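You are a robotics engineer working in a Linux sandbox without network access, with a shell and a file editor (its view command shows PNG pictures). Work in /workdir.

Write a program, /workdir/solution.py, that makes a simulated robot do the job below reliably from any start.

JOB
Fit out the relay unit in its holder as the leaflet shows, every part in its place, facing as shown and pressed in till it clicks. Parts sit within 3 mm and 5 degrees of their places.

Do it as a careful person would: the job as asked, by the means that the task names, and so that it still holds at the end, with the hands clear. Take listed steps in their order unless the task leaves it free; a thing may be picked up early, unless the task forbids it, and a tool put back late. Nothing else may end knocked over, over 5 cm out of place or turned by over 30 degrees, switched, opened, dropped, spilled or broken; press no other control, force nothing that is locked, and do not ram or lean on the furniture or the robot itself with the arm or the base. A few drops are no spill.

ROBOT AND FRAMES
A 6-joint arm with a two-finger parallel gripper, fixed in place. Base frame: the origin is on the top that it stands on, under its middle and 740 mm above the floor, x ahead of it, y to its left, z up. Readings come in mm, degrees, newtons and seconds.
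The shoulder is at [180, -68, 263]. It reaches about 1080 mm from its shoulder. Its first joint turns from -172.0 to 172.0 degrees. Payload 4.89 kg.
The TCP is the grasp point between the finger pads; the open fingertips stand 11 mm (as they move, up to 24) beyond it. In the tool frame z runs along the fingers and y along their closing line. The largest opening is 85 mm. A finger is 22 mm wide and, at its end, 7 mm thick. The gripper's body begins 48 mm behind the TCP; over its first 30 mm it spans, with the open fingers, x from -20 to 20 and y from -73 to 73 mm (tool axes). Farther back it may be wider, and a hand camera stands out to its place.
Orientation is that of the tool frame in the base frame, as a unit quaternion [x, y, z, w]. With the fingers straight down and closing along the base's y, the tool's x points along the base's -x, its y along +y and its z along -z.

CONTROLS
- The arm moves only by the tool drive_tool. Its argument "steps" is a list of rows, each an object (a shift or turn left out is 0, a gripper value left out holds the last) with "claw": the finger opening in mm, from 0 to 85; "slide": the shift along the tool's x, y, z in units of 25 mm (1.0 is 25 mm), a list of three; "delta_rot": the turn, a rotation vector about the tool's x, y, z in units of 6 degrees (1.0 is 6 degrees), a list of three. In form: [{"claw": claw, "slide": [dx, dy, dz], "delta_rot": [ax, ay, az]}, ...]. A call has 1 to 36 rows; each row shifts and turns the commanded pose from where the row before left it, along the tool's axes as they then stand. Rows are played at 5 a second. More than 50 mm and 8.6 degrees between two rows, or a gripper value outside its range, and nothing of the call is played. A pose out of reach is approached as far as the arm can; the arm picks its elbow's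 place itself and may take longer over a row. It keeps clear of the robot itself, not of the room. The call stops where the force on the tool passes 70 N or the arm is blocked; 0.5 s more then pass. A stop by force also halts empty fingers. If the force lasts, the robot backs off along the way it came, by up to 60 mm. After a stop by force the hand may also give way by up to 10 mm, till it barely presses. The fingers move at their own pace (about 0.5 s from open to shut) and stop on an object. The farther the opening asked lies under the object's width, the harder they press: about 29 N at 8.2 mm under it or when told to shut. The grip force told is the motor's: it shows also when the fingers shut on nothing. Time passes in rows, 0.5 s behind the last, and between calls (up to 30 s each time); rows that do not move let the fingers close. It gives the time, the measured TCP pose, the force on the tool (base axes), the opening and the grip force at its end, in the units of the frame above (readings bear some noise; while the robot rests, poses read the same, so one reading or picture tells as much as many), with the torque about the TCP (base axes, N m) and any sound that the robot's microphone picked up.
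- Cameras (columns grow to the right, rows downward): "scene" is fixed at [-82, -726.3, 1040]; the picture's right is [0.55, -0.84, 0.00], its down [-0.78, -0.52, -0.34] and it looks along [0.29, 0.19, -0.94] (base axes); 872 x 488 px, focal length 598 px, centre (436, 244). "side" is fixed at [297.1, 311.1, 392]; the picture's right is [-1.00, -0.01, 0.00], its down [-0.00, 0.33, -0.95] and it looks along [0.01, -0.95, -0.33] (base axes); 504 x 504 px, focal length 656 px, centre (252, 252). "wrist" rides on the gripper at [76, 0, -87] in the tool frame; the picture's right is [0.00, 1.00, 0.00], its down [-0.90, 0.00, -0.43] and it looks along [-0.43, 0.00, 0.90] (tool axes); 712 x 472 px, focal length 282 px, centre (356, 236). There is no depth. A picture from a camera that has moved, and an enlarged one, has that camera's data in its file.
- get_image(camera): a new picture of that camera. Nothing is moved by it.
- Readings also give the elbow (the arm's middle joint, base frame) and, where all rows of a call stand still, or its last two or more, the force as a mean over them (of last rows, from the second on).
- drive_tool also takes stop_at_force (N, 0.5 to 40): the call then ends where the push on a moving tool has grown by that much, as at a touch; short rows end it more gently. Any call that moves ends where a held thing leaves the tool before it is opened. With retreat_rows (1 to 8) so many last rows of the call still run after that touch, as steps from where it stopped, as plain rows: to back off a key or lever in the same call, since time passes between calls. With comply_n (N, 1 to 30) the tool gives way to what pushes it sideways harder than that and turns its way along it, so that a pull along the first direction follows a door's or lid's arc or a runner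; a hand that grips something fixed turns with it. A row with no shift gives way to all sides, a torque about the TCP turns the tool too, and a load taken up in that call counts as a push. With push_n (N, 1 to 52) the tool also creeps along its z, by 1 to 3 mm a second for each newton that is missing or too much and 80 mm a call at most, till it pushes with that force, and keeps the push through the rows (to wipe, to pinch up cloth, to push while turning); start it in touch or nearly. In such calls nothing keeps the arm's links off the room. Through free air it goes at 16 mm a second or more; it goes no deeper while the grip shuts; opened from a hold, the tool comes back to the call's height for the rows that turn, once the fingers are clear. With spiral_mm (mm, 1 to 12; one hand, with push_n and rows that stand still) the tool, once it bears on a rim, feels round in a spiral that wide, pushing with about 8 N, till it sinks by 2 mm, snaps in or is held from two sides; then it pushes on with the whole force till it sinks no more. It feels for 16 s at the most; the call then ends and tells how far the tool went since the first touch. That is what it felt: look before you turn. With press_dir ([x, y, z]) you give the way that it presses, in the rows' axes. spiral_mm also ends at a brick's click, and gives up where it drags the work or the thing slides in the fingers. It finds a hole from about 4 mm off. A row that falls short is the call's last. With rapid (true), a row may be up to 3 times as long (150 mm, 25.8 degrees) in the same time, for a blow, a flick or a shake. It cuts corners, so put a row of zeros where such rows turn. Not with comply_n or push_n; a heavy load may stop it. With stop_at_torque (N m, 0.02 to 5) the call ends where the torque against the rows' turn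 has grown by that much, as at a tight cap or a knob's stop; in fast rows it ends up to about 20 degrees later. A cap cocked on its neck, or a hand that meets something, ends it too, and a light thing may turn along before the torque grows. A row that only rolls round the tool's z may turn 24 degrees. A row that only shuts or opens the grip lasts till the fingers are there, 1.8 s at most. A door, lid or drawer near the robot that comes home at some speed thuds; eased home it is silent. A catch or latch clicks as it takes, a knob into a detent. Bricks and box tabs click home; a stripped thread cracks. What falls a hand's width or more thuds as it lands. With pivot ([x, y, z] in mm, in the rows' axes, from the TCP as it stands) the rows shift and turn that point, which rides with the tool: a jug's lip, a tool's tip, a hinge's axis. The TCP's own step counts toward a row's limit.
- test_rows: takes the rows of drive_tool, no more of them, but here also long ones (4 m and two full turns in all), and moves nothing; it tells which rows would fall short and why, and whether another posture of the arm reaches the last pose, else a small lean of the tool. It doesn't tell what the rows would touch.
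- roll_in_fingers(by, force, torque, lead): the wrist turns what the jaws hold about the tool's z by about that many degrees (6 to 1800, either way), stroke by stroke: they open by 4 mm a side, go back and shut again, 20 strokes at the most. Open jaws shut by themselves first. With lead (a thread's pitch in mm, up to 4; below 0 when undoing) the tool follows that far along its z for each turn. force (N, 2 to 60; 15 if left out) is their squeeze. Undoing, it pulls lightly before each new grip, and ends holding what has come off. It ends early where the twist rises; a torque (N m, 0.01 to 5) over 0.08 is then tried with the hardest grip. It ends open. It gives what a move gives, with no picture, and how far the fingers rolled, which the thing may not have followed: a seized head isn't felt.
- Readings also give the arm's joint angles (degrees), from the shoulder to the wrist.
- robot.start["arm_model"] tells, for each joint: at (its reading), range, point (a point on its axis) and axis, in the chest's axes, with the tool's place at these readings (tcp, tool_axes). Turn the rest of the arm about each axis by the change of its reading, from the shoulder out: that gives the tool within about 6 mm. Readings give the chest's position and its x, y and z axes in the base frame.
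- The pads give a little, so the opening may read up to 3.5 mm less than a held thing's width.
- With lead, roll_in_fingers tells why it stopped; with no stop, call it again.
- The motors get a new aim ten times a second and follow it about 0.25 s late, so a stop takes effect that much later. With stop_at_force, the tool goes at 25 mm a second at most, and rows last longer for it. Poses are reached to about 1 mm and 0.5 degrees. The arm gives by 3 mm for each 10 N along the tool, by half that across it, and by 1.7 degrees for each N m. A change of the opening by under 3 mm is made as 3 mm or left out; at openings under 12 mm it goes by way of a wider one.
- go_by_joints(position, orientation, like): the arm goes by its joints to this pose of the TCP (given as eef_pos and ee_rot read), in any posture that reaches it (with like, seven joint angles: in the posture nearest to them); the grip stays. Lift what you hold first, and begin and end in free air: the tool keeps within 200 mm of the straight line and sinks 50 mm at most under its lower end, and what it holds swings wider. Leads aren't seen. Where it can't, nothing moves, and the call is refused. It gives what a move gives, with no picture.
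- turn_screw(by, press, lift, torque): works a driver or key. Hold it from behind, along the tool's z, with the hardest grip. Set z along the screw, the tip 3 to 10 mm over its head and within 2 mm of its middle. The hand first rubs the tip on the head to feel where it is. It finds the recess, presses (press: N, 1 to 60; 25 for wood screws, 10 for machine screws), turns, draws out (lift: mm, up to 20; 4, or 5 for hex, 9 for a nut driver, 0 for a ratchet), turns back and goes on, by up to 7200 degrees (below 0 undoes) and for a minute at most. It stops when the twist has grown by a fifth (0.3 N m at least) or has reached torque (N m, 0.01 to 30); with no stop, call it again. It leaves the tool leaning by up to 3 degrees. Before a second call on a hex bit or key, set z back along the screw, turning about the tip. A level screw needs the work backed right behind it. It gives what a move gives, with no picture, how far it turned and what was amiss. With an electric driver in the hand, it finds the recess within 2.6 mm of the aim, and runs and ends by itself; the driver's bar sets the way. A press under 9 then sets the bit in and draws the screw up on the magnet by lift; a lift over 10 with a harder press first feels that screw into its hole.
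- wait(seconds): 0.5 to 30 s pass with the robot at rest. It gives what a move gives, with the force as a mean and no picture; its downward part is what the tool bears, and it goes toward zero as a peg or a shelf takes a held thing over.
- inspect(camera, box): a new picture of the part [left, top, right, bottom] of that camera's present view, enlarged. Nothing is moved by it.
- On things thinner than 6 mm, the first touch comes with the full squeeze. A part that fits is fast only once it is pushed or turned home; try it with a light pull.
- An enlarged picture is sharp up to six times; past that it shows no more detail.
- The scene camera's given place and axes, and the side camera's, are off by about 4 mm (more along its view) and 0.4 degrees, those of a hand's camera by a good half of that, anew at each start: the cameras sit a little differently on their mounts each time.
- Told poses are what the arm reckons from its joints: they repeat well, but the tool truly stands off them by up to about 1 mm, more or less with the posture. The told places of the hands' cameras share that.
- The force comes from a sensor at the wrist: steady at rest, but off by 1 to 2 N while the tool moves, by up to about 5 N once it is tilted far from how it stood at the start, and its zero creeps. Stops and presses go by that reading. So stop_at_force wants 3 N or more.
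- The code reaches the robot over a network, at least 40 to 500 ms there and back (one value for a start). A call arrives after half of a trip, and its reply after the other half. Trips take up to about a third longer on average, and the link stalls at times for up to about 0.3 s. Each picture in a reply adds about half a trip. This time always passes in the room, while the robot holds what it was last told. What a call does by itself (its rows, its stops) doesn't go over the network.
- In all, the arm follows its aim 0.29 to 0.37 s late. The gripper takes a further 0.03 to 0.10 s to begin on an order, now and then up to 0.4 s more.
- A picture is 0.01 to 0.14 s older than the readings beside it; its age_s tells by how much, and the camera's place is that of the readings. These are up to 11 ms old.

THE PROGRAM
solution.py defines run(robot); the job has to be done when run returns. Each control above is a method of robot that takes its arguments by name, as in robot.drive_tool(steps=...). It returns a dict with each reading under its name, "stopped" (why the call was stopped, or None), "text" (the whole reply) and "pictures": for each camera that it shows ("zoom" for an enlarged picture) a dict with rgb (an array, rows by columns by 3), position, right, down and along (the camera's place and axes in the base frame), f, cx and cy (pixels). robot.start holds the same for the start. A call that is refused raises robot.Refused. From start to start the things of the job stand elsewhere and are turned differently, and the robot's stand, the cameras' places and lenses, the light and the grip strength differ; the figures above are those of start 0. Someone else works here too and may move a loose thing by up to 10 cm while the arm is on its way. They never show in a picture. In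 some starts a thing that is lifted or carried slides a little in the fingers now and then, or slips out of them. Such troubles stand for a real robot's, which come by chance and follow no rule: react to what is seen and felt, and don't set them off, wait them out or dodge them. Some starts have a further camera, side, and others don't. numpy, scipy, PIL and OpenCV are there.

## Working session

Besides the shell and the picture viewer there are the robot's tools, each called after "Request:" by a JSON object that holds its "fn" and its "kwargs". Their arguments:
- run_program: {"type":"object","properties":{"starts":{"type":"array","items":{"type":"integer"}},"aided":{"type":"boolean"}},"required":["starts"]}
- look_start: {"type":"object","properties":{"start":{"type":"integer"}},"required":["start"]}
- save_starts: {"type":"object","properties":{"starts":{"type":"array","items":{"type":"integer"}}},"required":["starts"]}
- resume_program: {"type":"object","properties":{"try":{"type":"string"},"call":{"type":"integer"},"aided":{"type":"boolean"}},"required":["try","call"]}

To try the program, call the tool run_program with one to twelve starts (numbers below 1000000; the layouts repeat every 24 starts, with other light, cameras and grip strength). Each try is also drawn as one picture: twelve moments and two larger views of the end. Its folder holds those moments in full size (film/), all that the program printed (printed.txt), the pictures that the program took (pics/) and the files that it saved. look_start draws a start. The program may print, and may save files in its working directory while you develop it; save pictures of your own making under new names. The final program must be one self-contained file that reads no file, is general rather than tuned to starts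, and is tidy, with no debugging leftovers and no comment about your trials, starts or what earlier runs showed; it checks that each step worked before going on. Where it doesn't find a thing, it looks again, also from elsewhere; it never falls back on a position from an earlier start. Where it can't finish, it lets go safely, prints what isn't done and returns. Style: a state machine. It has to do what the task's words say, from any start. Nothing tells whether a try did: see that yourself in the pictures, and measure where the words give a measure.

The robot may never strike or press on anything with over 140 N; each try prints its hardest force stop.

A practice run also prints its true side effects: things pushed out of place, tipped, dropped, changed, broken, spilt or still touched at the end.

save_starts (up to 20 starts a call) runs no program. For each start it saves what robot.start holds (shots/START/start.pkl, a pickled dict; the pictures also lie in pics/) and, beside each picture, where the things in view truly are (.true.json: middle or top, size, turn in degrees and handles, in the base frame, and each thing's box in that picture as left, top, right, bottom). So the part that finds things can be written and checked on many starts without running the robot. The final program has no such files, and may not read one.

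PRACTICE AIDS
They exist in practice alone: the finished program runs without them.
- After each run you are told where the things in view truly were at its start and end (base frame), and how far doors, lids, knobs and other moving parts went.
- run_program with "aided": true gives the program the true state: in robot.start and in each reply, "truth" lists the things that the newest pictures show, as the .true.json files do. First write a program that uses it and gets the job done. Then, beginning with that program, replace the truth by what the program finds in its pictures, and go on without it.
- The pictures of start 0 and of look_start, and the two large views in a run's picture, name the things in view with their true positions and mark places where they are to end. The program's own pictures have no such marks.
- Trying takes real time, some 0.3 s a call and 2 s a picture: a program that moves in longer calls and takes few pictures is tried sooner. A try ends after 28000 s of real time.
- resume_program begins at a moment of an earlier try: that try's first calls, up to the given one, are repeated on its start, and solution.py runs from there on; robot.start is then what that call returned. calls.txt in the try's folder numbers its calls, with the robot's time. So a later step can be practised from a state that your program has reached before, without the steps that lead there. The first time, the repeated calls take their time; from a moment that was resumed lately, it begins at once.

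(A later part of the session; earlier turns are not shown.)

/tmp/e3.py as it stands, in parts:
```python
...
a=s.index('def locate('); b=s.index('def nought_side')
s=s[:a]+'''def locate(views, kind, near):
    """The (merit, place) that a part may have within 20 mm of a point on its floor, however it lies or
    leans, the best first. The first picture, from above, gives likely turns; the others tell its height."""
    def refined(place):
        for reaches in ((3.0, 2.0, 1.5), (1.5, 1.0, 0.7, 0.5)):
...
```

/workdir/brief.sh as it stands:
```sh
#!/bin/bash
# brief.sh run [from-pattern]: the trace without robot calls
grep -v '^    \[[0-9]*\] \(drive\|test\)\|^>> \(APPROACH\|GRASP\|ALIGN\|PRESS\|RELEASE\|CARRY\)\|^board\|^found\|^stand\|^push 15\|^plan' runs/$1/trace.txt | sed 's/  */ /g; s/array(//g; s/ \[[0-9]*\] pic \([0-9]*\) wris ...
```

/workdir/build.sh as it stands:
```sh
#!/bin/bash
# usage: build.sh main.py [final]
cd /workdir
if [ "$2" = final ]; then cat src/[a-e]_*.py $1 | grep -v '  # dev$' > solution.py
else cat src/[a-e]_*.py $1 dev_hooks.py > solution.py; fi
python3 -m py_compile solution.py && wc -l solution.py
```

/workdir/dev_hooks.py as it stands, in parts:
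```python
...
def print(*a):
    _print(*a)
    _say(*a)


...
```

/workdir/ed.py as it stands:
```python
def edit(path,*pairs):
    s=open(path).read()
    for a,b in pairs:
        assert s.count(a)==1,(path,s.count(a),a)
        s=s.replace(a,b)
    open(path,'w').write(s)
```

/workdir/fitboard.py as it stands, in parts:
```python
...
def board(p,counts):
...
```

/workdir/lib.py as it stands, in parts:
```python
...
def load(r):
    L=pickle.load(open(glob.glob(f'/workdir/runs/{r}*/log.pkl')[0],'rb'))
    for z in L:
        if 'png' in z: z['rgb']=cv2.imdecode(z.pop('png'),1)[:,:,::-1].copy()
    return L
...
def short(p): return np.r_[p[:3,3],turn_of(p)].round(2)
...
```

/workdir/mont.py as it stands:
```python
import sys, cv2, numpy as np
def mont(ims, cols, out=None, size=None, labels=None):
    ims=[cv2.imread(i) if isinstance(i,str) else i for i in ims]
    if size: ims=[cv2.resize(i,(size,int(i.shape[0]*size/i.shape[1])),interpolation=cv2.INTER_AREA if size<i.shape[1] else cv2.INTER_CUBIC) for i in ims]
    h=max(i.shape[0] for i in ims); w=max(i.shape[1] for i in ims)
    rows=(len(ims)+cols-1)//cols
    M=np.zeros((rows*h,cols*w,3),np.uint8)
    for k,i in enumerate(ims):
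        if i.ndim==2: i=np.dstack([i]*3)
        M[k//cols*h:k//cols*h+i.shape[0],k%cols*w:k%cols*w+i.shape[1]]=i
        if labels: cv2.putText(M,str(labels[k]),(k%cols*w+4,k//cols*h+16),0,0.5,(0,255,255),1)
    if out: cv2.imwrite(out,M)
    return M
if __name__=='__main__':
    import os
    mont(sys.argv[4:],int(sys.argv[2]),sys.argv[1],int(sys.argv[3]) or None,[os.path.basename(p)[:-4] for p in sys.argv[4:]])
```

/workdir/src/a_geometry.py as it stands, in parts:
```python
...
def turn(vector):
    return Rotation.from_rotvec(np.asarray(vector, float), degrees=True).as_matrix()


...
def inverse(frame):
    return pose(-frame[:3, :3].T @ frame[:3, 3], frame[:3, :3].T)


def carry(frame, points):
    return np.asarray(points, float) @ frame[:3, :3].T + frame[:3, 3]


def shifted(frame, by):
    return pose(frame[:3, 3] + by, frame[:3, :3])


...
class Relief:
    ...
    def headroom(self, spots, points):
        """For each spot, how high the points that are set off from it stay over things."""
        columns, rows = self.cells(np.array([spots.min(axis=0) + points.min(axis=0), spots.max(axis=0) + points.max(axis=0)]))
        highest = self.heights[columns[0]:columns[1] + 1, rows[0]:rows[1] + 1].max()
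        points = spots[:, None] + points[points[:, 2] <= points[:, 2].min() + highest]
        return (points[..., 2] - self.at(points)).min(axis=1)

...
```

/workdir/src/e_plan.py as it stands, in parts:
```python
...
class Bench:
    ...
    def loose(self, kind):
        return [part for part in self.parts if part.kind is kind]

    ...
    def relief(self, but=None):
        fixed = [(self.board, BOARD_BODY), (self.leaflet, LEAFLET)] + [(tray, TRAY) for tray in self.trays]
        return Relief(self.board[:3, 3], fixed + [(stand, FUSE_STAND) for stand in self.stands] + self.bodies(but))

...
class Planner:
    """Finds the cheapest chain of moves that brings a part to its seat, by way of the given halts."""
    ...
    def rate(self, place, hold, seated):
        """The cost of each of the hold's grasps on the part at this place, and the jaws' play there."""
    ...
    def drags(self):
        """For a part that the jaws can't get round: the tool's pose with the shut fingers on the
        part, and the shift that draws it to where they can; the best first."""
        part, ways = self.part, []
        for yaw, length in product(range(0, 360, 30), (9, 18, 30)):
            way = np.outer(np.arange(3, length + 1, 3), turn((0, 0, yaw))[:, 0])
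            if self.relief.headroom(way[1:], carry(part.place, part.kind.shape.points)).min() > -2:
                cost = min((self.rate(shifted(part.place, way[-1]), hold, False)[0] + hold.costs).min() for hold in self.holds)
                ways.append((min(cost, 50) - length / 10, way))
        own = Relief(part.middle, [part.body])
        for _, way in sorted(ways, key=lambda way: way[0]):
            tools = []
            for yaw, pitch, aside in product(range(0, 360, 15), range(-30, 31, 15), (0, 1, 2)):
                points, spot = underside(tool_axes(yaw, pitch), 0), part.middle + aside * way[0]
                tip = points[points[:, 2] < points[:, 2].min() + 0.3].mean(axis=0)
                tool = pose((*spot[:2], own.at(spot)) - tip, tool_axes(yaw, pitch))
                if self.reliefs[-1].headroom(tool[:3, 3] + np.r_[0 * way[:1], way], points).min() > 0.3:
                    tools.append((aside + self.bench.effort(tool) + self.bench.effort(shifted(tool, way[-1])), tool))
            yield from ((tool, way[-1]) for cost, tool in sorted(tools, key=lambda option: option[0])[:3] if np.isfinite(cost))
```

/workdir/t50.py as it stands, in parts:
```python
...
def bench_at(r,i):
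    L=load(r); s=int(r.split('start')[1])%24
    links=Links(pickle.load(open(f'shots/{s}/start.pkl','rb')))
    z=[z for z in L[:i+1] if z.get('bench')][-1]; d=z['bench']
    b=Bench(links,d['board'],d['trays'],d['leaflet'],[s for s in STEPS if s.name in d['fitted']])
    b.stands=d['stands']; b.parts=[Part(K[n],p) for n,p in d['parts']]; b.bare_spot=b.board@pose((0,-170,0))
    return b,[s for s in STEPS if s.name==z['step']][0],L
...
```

```bash
cd /workdir && cat lib.py | head -50; python3 - <<'EOF'
import pickle,cv2,numpy as np
L=pickle.load(open('runs/040_start100/log.pkl','rb'))
ims=[cv2.imdecode(L[i]['png'],1) for i in (39,40,41,43)]
print([i.shape for i in ims])
ims=[cv2.resize(i,(712,472)) for i in ims]
cv2.imwrite('v/a.png',np.vstack([np.hstack(ims[:2]),np.hstack(ims[2:])]))
EOF
```

```text
import glob, pickle, json, time
from mont import mont
for _f in sorted(glob.glob('/workdir/src/[a-e]_*.py')): exec(compile(open(_f).read(),_f,'exec'))
np.set_printoptions(precision=2,suppress=True,linewidth=200)
def load(r):
    L=pickle.load(open(glob.glob(f'/workdir/runs/{r}*/log.pkl')[0],'rb'))
    for z in L:
        if 'png' in z: z['rgb']=cv2.imdecode(z.pop('png'),1)[:,:,::-1].copy()
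    return L
def bgr(z): return np.ascontiguousarray((z['rgb'] if isinstance(z,dict) else z.rgb)[:,:,::-1])
def draw(view,shape,place,im=None,color=(0,0,255)):
    im=bgr(view) if im is None else im
    P,n,w=view.edge_samples(shape,place)
    for (u,v),o in zip(view.project(P),w): cv2.circle(im,(int((u-.5)*16),int((v-.5)*16)),14,color if o==1 else (255,0,255),-1,cv2.LINE_AA,4)
    return im
def short(p): return np.r_[p[:3,3],turn_of(p)].round(2)
def hand_view(z,mount=None,cast=None,opening=12): return View(z,mount,cast,[(Arm.tool_of(z),hand_shape(round(z.get('opening',opening))))])
def view_of(z,blockers=()): return View(z,z.get('mount'),z.get("cast"),[(Arm.tool_of(z),hand_shape(round(z.get('opening',12)))),*blockers])
def true_places(z,name): return [t for t in (z.get('truth') or []) if t['name']==name]
[(472, 712, 3), (472, 712, 3), (472, 712, 3), (472, 712, 3)]
```

View /workdir/v/a.png

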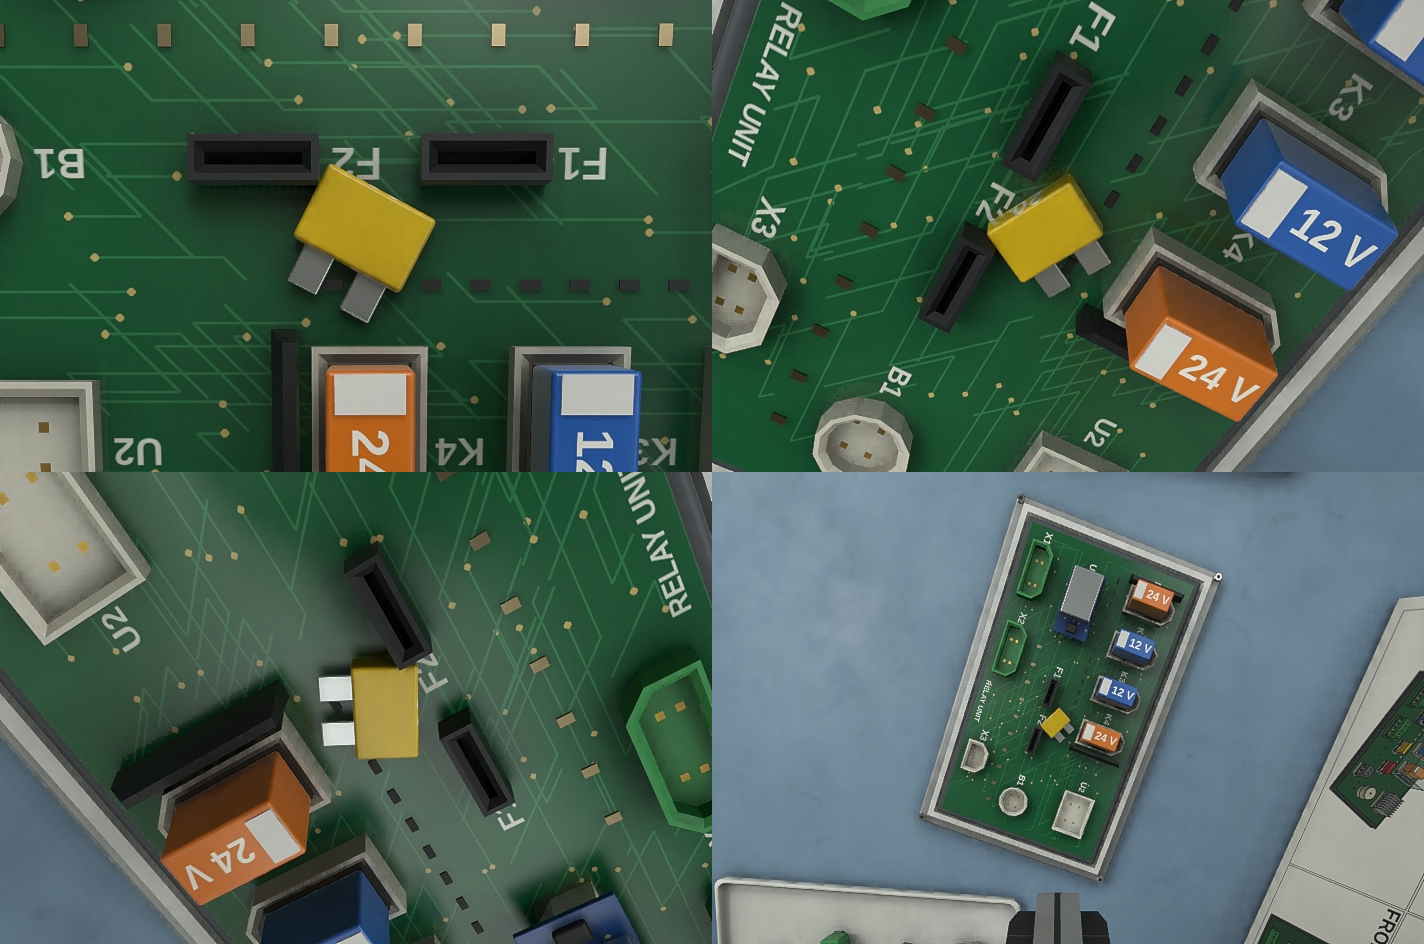

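```bash
cd /workdir && sed -n '/^class Relief/,/^$/p' src/a_geometry.py; grep -n "class Relief" -A48 src/*.py | cut -d- -f3- | head -70; cat > t64.py <<'EOF'
from t50 import *
b,st,L=bench_at('040_start100',42)
part=b.loose(st.kind)[0]; print(short(inverse(b.board)@part.place), carry(inverse(b.board),part.middle))
p=Planner(b,part,b.board@st.seat)
P=carry(part.place,part.kind.shape.points)
for slim in (1,0.8,0.6):
  pts=part.middle+(P-part.middle)*(slim,slim,1)
  print(slim,[(yaw,length) for yaw,length in product(range(0,360,30),(9,18,30)) if p.relief.headroom(np.outer(np.arange(3,length+1,3),turn((0,0,yaw))[:,0])[1:],pts).min()>-2])
EOF
python3 t64.py
```

```text
class Relief:
    """A map of how high things stand over the table round a centre, a cell to the millimetre."""

src/a_geometry.py:272:class Relief:
    """A map of how high things stand over the table round a centre, a cell to the millimetre."""

    HALF = 800

    def __init__(self, centre, bodies):
        self.corner = np.rint(centre[:2]) - self.HALF
        self.heights = np.zeros((2 * self.HALF, 2 * self.HALF), np.float32)
        for place, shape in bodies:
            for solid in shape.solids:
                self.add(place, solid)

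    def add(self, place, solid):
        columns, rows = self.cells(carry(place, solid.corners))
        window = np.s_[columns.min():columns.max() + 1, rows.min():rows.max() + 1]
        feet = np.moveaxis(np.mgrid[window], 0, -1) + self.corner - place[:2, 3]
        normals = solid.normals @ place[:3, :3].T
        rising = normals[:, 2] >= 0
        levels = (solid.offsets - feet @ normals[:, :2].T) / np.where(rising, 1, -1) / (np.abs(normals[:, 2]) + 1e-6)
        top, bottom = levels[..., rising].min(axis=-1), levels[..., ~rising].max(axis=-1)
        self.heights[window] = np.maximum(self.heights[window], np.where(top >= bottom, top + place[2, 3], 0))

    def cells(self, points):
        cells = np.clip(np.rint(points[..., :2] - self.corner), 0, 2 * self.HALF - 1).astype(int)
        return cells[..., 0], cells[..., 1]

    def at(self, points):
        return self.heights[self.cells(points)]

    def headroom(self, spots, points):
        """For each spot, how high the points that are set off from it stay over things."""
        columns, rows = self.cells(np.array([spots.min(axis=0) + points.min(axis=0), spots.max(axis=0) + points.max(axis=0)]))
        highest = self.heights[columns[0]:columns[1] + 1, rows[0]:rows[1] + 1].max()
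        points = spots[:, None] + points[points[:, 2] <= points[:, 2].min() + highest]
        return (points[..., 2] - self.at(points)).min(axis=1)

    def widened(self, margin):
        """The same map, with everything wider by the margin all round."""
        result = copy(self)
        result.heights = cv2.dilate(self.heights, cv2.getStructuringElement(cv2.MORPH_ELLIPSE, (2 * margin + 1,) * 2))
        return result
[  23.47   12.18   22.56  -27.59 -113.63  110.02] [19.06  3.77 22.27]
1 []
0.8 [(60, 9), (90, 9), (300, 9)]
0.6 [(30, 9), (60, 9), (60, 18), (90, 9), (90, 18), (90, 30), (270, 9), (270, 18), (270, 30), (300, 9), (330, 9)]
```

```bash
cd /workdir && PYTHONPATH=. python3 - <<'EOF'
from ed import edit
edit('src/e_plan.py',
('''        part, and the shift that draws it to where they can; the best first."""
        part, ways = self.part, []
        for yaw, length in product(range(0, 360, 30), (9, 18, 30)):
            way = np.outer(np.arange(3, length + 1, 3), turn((0, 0, yaw))[:, 0])
            if self.relief.headroom(way[1:], carry(part.place, part.kind.shape.points)).min() > -2:
                cost = min((self.rate(shifted(part.place, way[-1]), hold, False)[0] + hold.costs).min() for hold in self.holds)
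                ways.append((min(cost, 50) - length / 10, way))
''','''        part, and the shift that draws it to where they can; the best first. Last come the ways
        on which its corners brush past something."""
        part, ways = self.part, []
        whole = carry(part.place, part.kind.shape.points)
        core = part.middle + (whole - part.middle) * (0.6, 0.6, 1)
        for yaw, length in product(range(0, 360, 30), (9, 18, 30)):
            way = np.outer(np.arange(3, length + 1, 3), turn((0, 0, yaw))[:, 0])
            brushes, is_stopped = (self.relief.headroom(way[1:], points).min() < -2 for points in (whole, core))
            if not is_stopped:
                end = shifted(part.place, way[-1])
                cost = min((self.rate(end, hold, False)[0] + hold.costs).min() for hold in self.holds)
                ways.append((min(cost, 50) + 50 * brushes - length / 10, way))
'''))
EOF
python3 t50.py 040_start100 42; grep -n "MISHAP" -A12 runs/040_start100/trace.txt | cut -c1-150
```

```text
[ 283.09 -573.71   22.62  -81.55  -49.59   47.6 ] [array([-239.23,  143.05,   22.33]), array([294.06, -25.79,  22.33])]
6.0548930168151855 [   0 4968  456  459  249  453  452  458  248  462 3536 6047 5664 5964 3440 6076 5720 6017 3877 5328 4247 5314 3877 5328 4247 5314 3440 6076 5720 6017 3536 6047 5664 5964  452  458  248  462  456
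  459  249  453]
drags 20 [(0, array([ -0., -30.,   0.])), (0, array([ 0., 30.,  0.])), (15, array([ 9.  , 15.59,  0.  ]))] 4
263:MISHAP [ 277.48 -558.57   70.11   -0.19   -0.21  -74.57] -0.33612248357216146
264-    [134] test_rows 7  tNone pNone FNone opNone/None every row is in reach (0.5s)
265-    [135] drive_tool 13  t209.9 p[279.3, -558.3, 103.3] F[0.2, 0.1, 0.0] op5.3/31.0  (4.8s)
266-    [136] drive_tool 3  t211.5 p[279.2, -558.2, 103.0] F[0.0, -0.4, 0.4] op16.1/0.2  (2.5s)
267-    [137] drive_tool 2  t212.7 p[279.2, -557.8, 124.0] F[0.1, -0.1, -0.6] op16.1/0.2  (0.8s)
268-    [138] drive_tool 3  t214.3 p[279.2, -557.9, 123.9] F[0.0, 0.0, -1.0] op0.0/27.0  (1.1s)
269-Trouble in CARRY: the yellow fuse slipped from the fingers
270->> RECOVER F1
271-    [139] drive_tool 3  t215.6 p[279.2, -557.9, 123.9] F[-0.2, -0.2, -0.7] op0.0/26.7  (1.0s)
272->> CHOOSE F1
273->> SEARCH F1
274-    [140] test_rows 5  tNone pNone FNone opNone/None every row is in reach (0.3s)
275-    [141] drive_tool 11  t218.8 p[353.2, -558.5, 275.6] F[0.7, 0.0, 0.1] op0.0/26.2  (2.4s)
```

```bash
cd /workdir && sed -n 136,141p runs/040_start100/calls.txt | cut -c1-120; ./build.sh main.py && cat >> solution.py <<'EOF'

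_RESUME=(100,5); _UPTO=6; _MAXCALLS=260
EOF
```

```text
136 211.5 s drive_tool
137 212.7 s drive_tool
138 214.3 s drive_tool
139 215.6 s drive_tool
140 215.9 s test_rows
141 218.8 s drive_tool
2051 solution.py
```

Request:
{"fn": "resume_program", "kwargs": {"try": "040_start100", "call": 139, "aided": true}}

```text
start 100: the program ran to its end; ended at 915 s after 247 calls; force stops 0; side effects: none; picture: runs/041_start100/film.png
truly, at the start (base frame, mm): power relay middle [169.0, -339.0, 18.0], turned -70.0 degrees; power relay middle [147.0, -252.0, 18.0], turned -86.0 degrees; power relay middle [237.0, -322.0, 18.0], turned -62.0 degrees; power relay middle [215.0, -235.0, 18.0], turned -81.0 degrees; blade fuse middle [116.0, -836.0, 17.0], turned -74.0 degrees; blade fuse middle [130.0, -885.0, 17.0], turned -74.0 degrees; terminal block middle [167.0, -802.0, 16.0], turned -66.0 degrees; terminal block middle [191.0, -888.0, 16.0], turned -80.0 degrees; supply block middle [220.0, -787.0, 16.0], turned -82.0 degrees; processor module middle [243.0, -869.0, 13.0], turned -69.0 degrees; heat sink middle [270.0, -773.0, 17.0], turned -62.0 degrees; buzzer middle [293.0, -855.0, 14.0], turned -74.0 degrees; relay guard middle [301.0, -260.0, 21.0], turned -74.0 degrees; relay unit middle [273.0, -550.0, 18.0], turned -90.0 degrees; relay kit tray middle [231.0, -277.0, 6.0], turned -76.0 degrees; leaflet middle [580.0, -605.0, 133.0], turned -89.0 degrees
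truly, at the end (base frame, mm): power relay middle [309.0, -470.0, 35.0], turned -90.0 degrees; power relay middle [309.0, -534.0, 34.0], turned -90.0 degrees; power relay middle [309.0, -502.0, 34.0], turned -90.0 degrees; power relay middle [309.0, -566.0, 34.0], turned -90.0 degrees; blade fuse middle [116.0, -836.0, 17.0], turned -74.0 degrees; blade fuse middle [263.0, -549.0, 30.0], turned -90.0 degrees; terminal block middle [167.0, -802.0, 16.0], turned -66.0 degrees; terminal block middle [191.0, -888.0, 16.0], turned -80.0 degrees; supply block middle [220.0, -787.0, 16.0], turned -82.0 degrees; processor module middle [262.0, -487.0, 29.0], turned -90.0 degrees; heat sink middle [270.0, -773.0, 17.0], turned -62.0 degrees; buzzer middle [293.0, -855.0, 14.0], turned -74.0 degrees; relay guard middle [301.0, -260.0, 21.0], turned -74.0 degrees; relay unit middle [273.0, -550.0, 18.0], turned -90.0 degrees; relay kit tray middle [231.0, -277.0, 6.0], turned -76.0 degrees; leaflet middle [580.0, -605.0, 133.0], turned -89.0 degrees
```

```bash
cd /workdir && ./brief.sh 041_start100 160 | tail -60
```

```text
>> DRAG F1
drag [ 277.97 -564.17 51.17 110.4 110.4 -29.58] -30 [-30. 0. 0.]
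>> SEARCH F1
#28 search [(0.99, [ 270., -567., 29.])), (0.99, [ 270., -567., 29.])), (0.99, [ 270., -567., 29.])), (0.99, [ 270., -567., 29.])), (0.79, [ 267., -572., 36.]))
#29 #30 #31 close 0.84 [ 278.13 -572.61 21.65 -80.34 -39.28 45.02] [-0.04 -1. 0.06] 18.995758636182178
>> CHOOSE F1
>> DRAG F1
drag [ 266.66 -569.26 51.22 42.81 -159.78 5.64] 15 [7.79 4.5 0. ]
>> SEARCH F1
#32 search [(0.97, [ 276., -564., 29.])), (0.97, [ 276., -564., 29.])), (0.97, [ 276., -564., 29.])), (0.95, [ 276., -564., 29.])), (0.69, [ 271., -561., 39.]))
#33 #34 #35 close 0.9 [ 283.51 -570.09 21.37 46.91 -92.16 -95.9 ] [0.01 1. 0.04] 18.880097743718487
>> CHOOSE F1
>> DRAG F1
drag [ 275.79 -564.57 48.71 127.28 127.28 0. ] 0 [ 0. 30. 0.]
>> SEARCH F1
#36 search [(0.97, [ 278., -547., 29.])), (0.96, [ 278., -547., 29.])), (0.94, [ 278., -547., 29.])), (0.94, [ 278., -547., 29.])), (0.71, [ 282., -541., 36.]))
#37 #38 #39 close 0.89 [ 286.24 -552.43 22.14 52.53 -92.62 -89.59] [ 0.01 1. -0.03] 18.822757343315384
>> CHOOSE F1
>> DRAG F1
drag [ 278.05 -547.62 48.81 0. 180. 0. ] 0 [-0. -9. 0.]
>> SEARCH F1
#40 search [(0.94, [ 278., -553., 29.])), (0.94, [ 278., -553., 29.])), (0.94, [ 278., -553., 29.])), (0.94, [ 278., -553., 29.])), (0.73, [ 276., -558., 36.]))
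#41 #42 #43 close 0.88 [ 286.23 -557.62 21.92 -82.12 -48.14 46.69] [ 0. -1. -0.03] 18.670809850355013
>> CHOOSE F1
>> DRAG F1
drag [ 277.95 -552.97 48.58 0. 180. 0. ] 0 [-0. -9. 0.]
>> SEARCH F1
#44 search [(0.94, [ 278., -559., 29.])), (0.94, [ 278., -559., 29.])), (0.94, [ 278., -559., 29.])), (0.94, [ 278., -559., 29.])), (0.69, [ 269., -561., 36.]))
#45 #46 #47 close 0.94 [ 286.3 -563.61 22.21 -82. -48.37 47.02] [ 0. -1. -0.03] 18.98053069427809
>> CHOOSE F1
>> DRAG F1
drag [ 273.64 -559.01 50.9 -0. -165. -0. ] 15 [4.5 7.79 0. ]
>> SEARCH F1
#48 search [(0.95, [ 282., -554., 29.])), (0.95, [ 282., -554., 29.])), (0.95, [ 282., -554., 29.])), (0.95, [ 282., -554., 29.])), (0.67, [ 279., -559., 36.]))
#49 #50 #51 close 0.97 [ 289.45 -558.94 22.23 -82.33 -48.94 46.98] [ 0. -1. -0.04] 18.806110275282446
>> CHOOSE F1
>> DRAG F1
drag [ 280. -550.18 50.82 -102.01 -132.95 -13.43] 15 [-4.5 -7.79 0. ]
>> SEARCH F1
#52 search [(0.97, [ 279., -558., 29.])), (0.97, [ 279., -558., 29.])), (0.96, [ 279., -558., 29.])), (0.96, [ 279., -558., 29.])), (0.66, [ 271., -562., 36.]))
#53 #54 #55 close 0.9 [ 286.95 -563.27 21.94 52.24 -86.84 -91.1 ] [-0. 1. 0.05] 19.53946934797672
>> CHOOSE F1
grasp yellow fuse [ 286.95 -563.27 21.94 -77.9 -46.87 49.05] pitch 57 60 yaw -208 w 19.0 z [ 0. -20.45 30.17] last False goal up [-0. -1. -0.] chain 2
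#56 hover 0.96 [-0.25 0.15 -0.09 0.03 -0.11 0.01]
#57 at 0.89 [ 0.01 0.05 0.04 -0.01 0.23 0. ] tool off [-0.87 0.18 0.99 -0.05 -0.02 -0.24]
>> SET_DOWN F1
#58 held 0.98 [-0.2 0.2 0.2] [ 0.1 0.7 -0.2]
down [-0.13 -0.49 0.46 -0.05 0.03 -0.12]
>> CHOOSE F1
>> READ_RATING F1
#59 hover 0.91 [-0.35 0.02 -0.01 0.16 0.2 0.07]
nought -1
>> CHOOSE F1
grasp yellow fuse [ 100.94 -541.25 2.25 89.86 -0.26 -0.03] pitch 65 -25 yaw -90 w 19.0 z [ 0. 19.15 32.52] last True goal up [-0. 0. 1.] chain 1
#60 hover 0.8 [-0.02 0.23 0.49 0.05 0.18 0. ]
#61 at 0.75 [-0.07 -0. 0.26 0.01 -0.15 0. ] tool off [-1.54 0.76 0.84 0.33 0.03 -0.34]
#62 held 0.98 [0.1 0.8 0.2] [-0.4 0.1 -0.3]
#63 held 0.98 [0.1 0.8 0.2] [-0.3 0.4 -0.3]
touch [ 0.31 0.21 6.4 -0.27 0.09 0.31]
#64 seated 0.93 [-0.02 -0.13 -0.55 0.48 0.09 -0. ]
```

```bash
cd /workdir && cat src/a_geometry.py | head -272
```

```text
"""Fits out the relay unit: thirteen parts from two trays, each pressed into its socket till it clicks.

Things are found by fitting models of their edges and colours to the cameras' pictures. Each part
is measured where it lies, again in the fingers over its socket, and once more when it is seated.
A part that has been moved or has fallen is searched for and, if need be, turned over on the table.
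The job is the state machine Job, at the end of this file.
"""

from contextlib import suppress
from copy import copy
from enum import Enum, auto
from functools import lru_cache
from itertools import islice, product

import cv2
import numpy as np
from scipy.spatial import ConvexHull
from scipy.spatial.transform import Rotation


# --------------------------------------------------------------------------------------
# Poses (4 x 4 matrices; mm and degrees)
# --------------------------------------------------------------------------------------

UP = np.array([0.0, 0.0, 1.0])


def turn(vector):
    return Rotation.from_rotvec(np.asarray(vector, float), degrees=True).as_matrix()


def turn_of(matrix):
    return Rotation.from_matrix(matrix[:3, :3]).as_rotvec(degrees=True)


def pose(place=(0, 0, 0), axes=None):
    result = np.eye(4)
    result[:3, 3] = place
    if axes is not None:
        result[:3, :3] = axes
    return result


def flat_pose(x, y, z, yaw):
    return pose((x, y, z), turn((0, 0, yaw)))


def inverse(frame):
    return pose(-frame[:3, :3].T @ frame[:3, 3], frame[:3, :3].T)


def carry(frame, points):
    return np.asarray(points, float) @ frame[:3, :3].T + frame[:3, 3]


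def shifted(frame, by):
    return pose(frame[:3, 3] + by, frame[:3, :3])


def unit(vectors):
    vectors = np.asarray(vectors, float)
    return vectors / np.maximum(np.linalg.norm(vectors, axis=-1, keepdims=True), 1e-9)


def heading(vector):
    return np.degrees(np.arctan2(vector[1], vector[0]))


def wrapped(angle):
    return (angle + 180.0) % 360.0 - 180.0


def best_first(options):
    """Tuples in the order of their first entry, a score, from the highest down."""
    return sorted(options, key=lambda option: -option[0])


def apart(a, b):
    """Distance and angle between two poses."""
    return np.linalg.norm(a[:3, 3] - b[:3, 3]), np.linalg.norm(turn_of(inverse(a) @ b))


# --------------------------------------------------------------------------------------
# Shapes: unions of convex solids, with the edges and faces that a camera sees of them
# --------------------------------------------------------------------------------------

def rectangle(width, depth, x=0.0, y=0.0):
    return np.array([(-1, -1), (1, -1), (1, 1), (-1, 1)]) * (width / 2, depth / 2) + (x, y)


def keyed(width, depth, cut, x=0.0, y=0.0):
    """A rectangle with its two rear corners cut off."""
    w, d = width / 2, depth / 2
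    outline = [(-w, -d), (w, -d), (w, d - cut), (w - cut, d), (cut - w, d), (-w, d - cut)]
    return np.array(outline) + (x, y)


def circle(diameter, x=0.0, y=0.0, corners=24):
    angles = np.arange(corners) * 2 * np.pi / corners
    return np.c_[np.cos(angles), np.sin(angles)] * diameter / 2 + (x, y)


class Solid:
    """An upright convex prism; fillet is the radius of its edges. A faint one seldom shows."""

    def __init__(self, outline, bottom, top, paint, fillet=0.0, top_outline=None, faint=False):
        n = len(outline)
        upper = outline if top_outline is None else top_outline
        self.paint, self.fillet, self.faint = paint, fillet, faint
        self.corners = np.r_[np.c_[outline, np.full(n, bottom)], np.c_[upper, np.full(n, top)]]
        self.faces = [list(range(n))[::-1], list(range(n, 2 * n))]
        self.faces += [[i, (i + 1) % n, n + (i + 1) % n, n + i] for i in range(n)]
        rings = [self.corners[face] for face in self.faces]
        self.normals = unit([np.cross(r[1] - r[0], r[2] - r[1]) for r in rings])
        self.offsets = np.array([normal @ r[0] for normal, r in zip(self.normals, rings)])
        self.edges = []
        for i in range(n):
            j = (i + 1) % n
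            self.edges += [(i, j, 0, 2 + i), (n + i, n + j, 1, 2 + i), (j, n + j, 2 + i, 2 + j)]

    def depth(self, points):
        """How far the points lie inside (below zero: at least that far outside)."""
        return -(points @ self.normals.T - self.offsets).max(axis=-1)

    def hides(self, eye, points, margin):
        """Which points lie behind this solid, grown by margin, as seen from eye."""
        if self.paint == "tinted":
            return np.zeros(len(points), bool)
        start = self.normals @ eye - self.offsets - margin
        rate = (points - eye) @ self.normals.T
        rate = np.where(np.abs(rate) < 1e-9, 1e-9, rate)
        along = -start / rate
        enter = np.where(rate < 0, along, 0.0).max(axis=1)
        leave = np.where(rate > 0, along, 1.0).min(axis=1)
        return enter < np.minimum(leave, 1.0)


class Mark:
    """A flat patch on a face: a label, a hole, a screw head."""

    def __init__(self, corners, normal, paint, faint=False):
        self.corners, self.normal = np.array(corners, float), np.array(normal, float)
        self.paint, self.faint = paint, faint


def top_mark(outline, z, paint):
    return Mark(np.c_[outline, np.full(len(outline), z)], UP, paint)


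def front_mark(outline, y, paint):
    return Mark(np.c_[outline[:, 0], np.full(len(outline), y), outline[:, 1]], (0, -1, 0), paint)


def spots_on(corners, spacing):
    """Points spread evenly over a flat convex polygon, clear of its rim."""
    middle = corners.mean(axis=0)
    along = unit(corners[1] - corners[0])
    normal = unit(np.cross(along, corners[2] - corners[1]))
    axes = np.array([along, np.cross(normal, along)])
    flat = (corners - middle) @ axes.T
    ticks = []
    for low, high in zip(flat.min(axis=0), flat.max(axis=0)):
        count = max(1, round((high - low) / spacing))
        ticks.append(low + (high - low) * (np.arange(count) + 0.5) / count)
    grid = np.stack(np.meshgrid(*ticks), axis=-1).reshape(-1, 2)
    inside = [cv2.pointPolygonTest(flat.astype(np.float32), tuple(spot), True) > 0.5 for spot in grid]
    return middle + grid[inside] @ axes


class Shape:
    """Solids and marks, sampled along their edges and over their faces."""

    def __init__(self, solids, marks=(), spacing=1.0, faces=True):
        self.solids, self.marks = list(solids), list(marks)
        self.corners = np.concatenate([solid.corners for solid in self.solids])
        self.cores = np.array([solid.corners.mean(axis=0) for solid in self.solids])
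        self.middle = (self.corners.min(axis=0) + self.corners.max(axis=0)) / 2
        self.radius = np.linalg.norm(self.corners - self.middle, axis=1).max()
        self.sample_edges(spacing)
        if faces:
            self.sample_faces(3 * spacing)

    def sample_edges(self, spacing):
        lines = []
        for number, solid in enumerate(self.solids):
            for i, j, a, b in solid.edges:
                lines.append((solid.corners[i], solid.corners[j], solid.normals[a], solid.normals[b],
                              (solid.fillet, number, solid.faint)))
        for mark in self.marks:
            for a, b in zip(mark.corners, np.roll(mark.corners, -1, axis=0)):
                lines.append((a, b, mark.normal, mark.normal, (0.0, -1, mark.faint)))
        rows = []
        for a, b, left, right, traits in lines:
            length = np.linalg.norm(b - a)
            count, rim = max(1, int(length / spacing)), min(0.5, (traits[0] + 0.3) / length)
            for t in rim + (1 - 2 * rim) * (np.arange(count) + 0.5) / count:
                rows.append(np.r_[a + (b - a) * t, (b - a) / length, left, right, traits])
        rows = np.array(rows)
        self.points, self.runs, self.left, self.right = (rows[:, k:k + 3] for k in (0, 3, 6, 9))
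        self.fillets, self.owners, self.faint = rows[:, 12], rows[:, 13].astype(int), rows[:, 14] > 0
        self.bend = np.sum(self.left * self.right, axis=1)

    def sample_faces(self, spacing):
        rows = []
        for mark in self.marks:
            rows += [(spot, mark.normal, -1, mark.paint) for spot in spots_on(mark.corners, spacing)
                     if not mark.faint]
        marked = np.array([row[0] for row in rows]).reshape(-1, 3)
        for number, solid in enumerate(self.solids):
            for face, normal in zip(solid.faces, solid.normals):
                rows += [(spot, normal, number, solid.paint) for spot in spots_on(solid.corners[face], spacing)
                         if not solid.faint and np.all(np.linalg.norm(marked - spot, axis=1) > spacing)]
        self.spots, self.facing, self.spot_owners, self.paints = (np.array(column) for column in zip(*rows))

    def hidden(self, eye, points, owners):
        result = np.zeros(len(points), bool)
        for number, solid in enumerate(self.solids):
            result |= solid.hides(eye, points, -0.04) & (owners != number)
        return result

    def seen_edges(self, eye):
        """Index, place and 'is on the outline' of the edge samples that show from eye."""
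        sight = unit(eye - self.points)
        left, right = np.sum(sight * self.left, axis=1), np.sum(sight * self.right, axis=1)
        outline = (left > 0) != (right > 0)
        crease = (np.minimum(left, right) > 0.12) & (self.bend < 0.9)
        mark = (self.owners < 0) & (left > 0.25)
        middle = unit(self.left + self.right)
        grazing = unit(np.cross(sight, self.runs))
        grazing *= np.sign(np.sum(grazing * middle, axis=1))[:, None]
        core = self.points - self.fillets[:, None] * (self.left + self.right) / (1 + self.bend)[:, None]
        points = core + self.fillets[:, None] * np.where(outline[:, None], grazing, middle)
        index = np.flatnonzero(outline | crease | mark)
        index = index[~self.hidden(eye, self.points[index], self.owners[index])]
        return index, points[index], outline[index]

    def seen_spots(self, eye):
        """Index of the face samples that show from eye."""
        index = np.flatnonzero(np.sum(unit(eye - self.spots) * self.facing, axis=1) > 0.3)
        return index[~self.hidden(eye, self.spots[index], self.spot_owners[index])]


def resting_poses(shape):
    """The poses in which the shape rests on a level floor, its middle over the origin."""
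    hull, found = ConvexHull(shape.corners), []
    for *down, offset in hull.equations:
        height = -(shape.middle @ down + offset)
        touching = shape.corners[np.abs(shape.corners @ down + offset) < 0.3]
        axes = Rotation.align_vectors([-UP], [down])[0].as_matrix()
        foot = cv2.convexHull(((touching - shape.middle) @ axes.T)[:, :2].astype(np.float32))
        if cv2.pointPolygonTest(foot, (0, 0), True) > 0.5 and all(rest[2, :3] @ down > -0.99 for rest in found):
            found.append(pose(height * UP - axes @ shape.middle, axes))
    return found


def gap(first, second, enough=10.0):
    """The room between two (place, shape), told up to 'enough'; below zero they overlap."""
    least = enough
    for (place, shape), (other_place, other) in ((first, second), (second, first)):
        points = carry(inverse(other_place) @ place, np.r_[shape.points, shape.cores])
        low, high = other.corners.min(axis=0) - enough, other.corners.max(axis=0) + enough
        points = points[np.all((points > low) & (points < high), axis=1)]
        if len(points):
            least = min(least, *(-solid.depth(points).max() for solid in other.solids))
    return least


def lowest(place, shape):
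    return carry(place, shape.corners)[:, 2].min()


class Relief:
```

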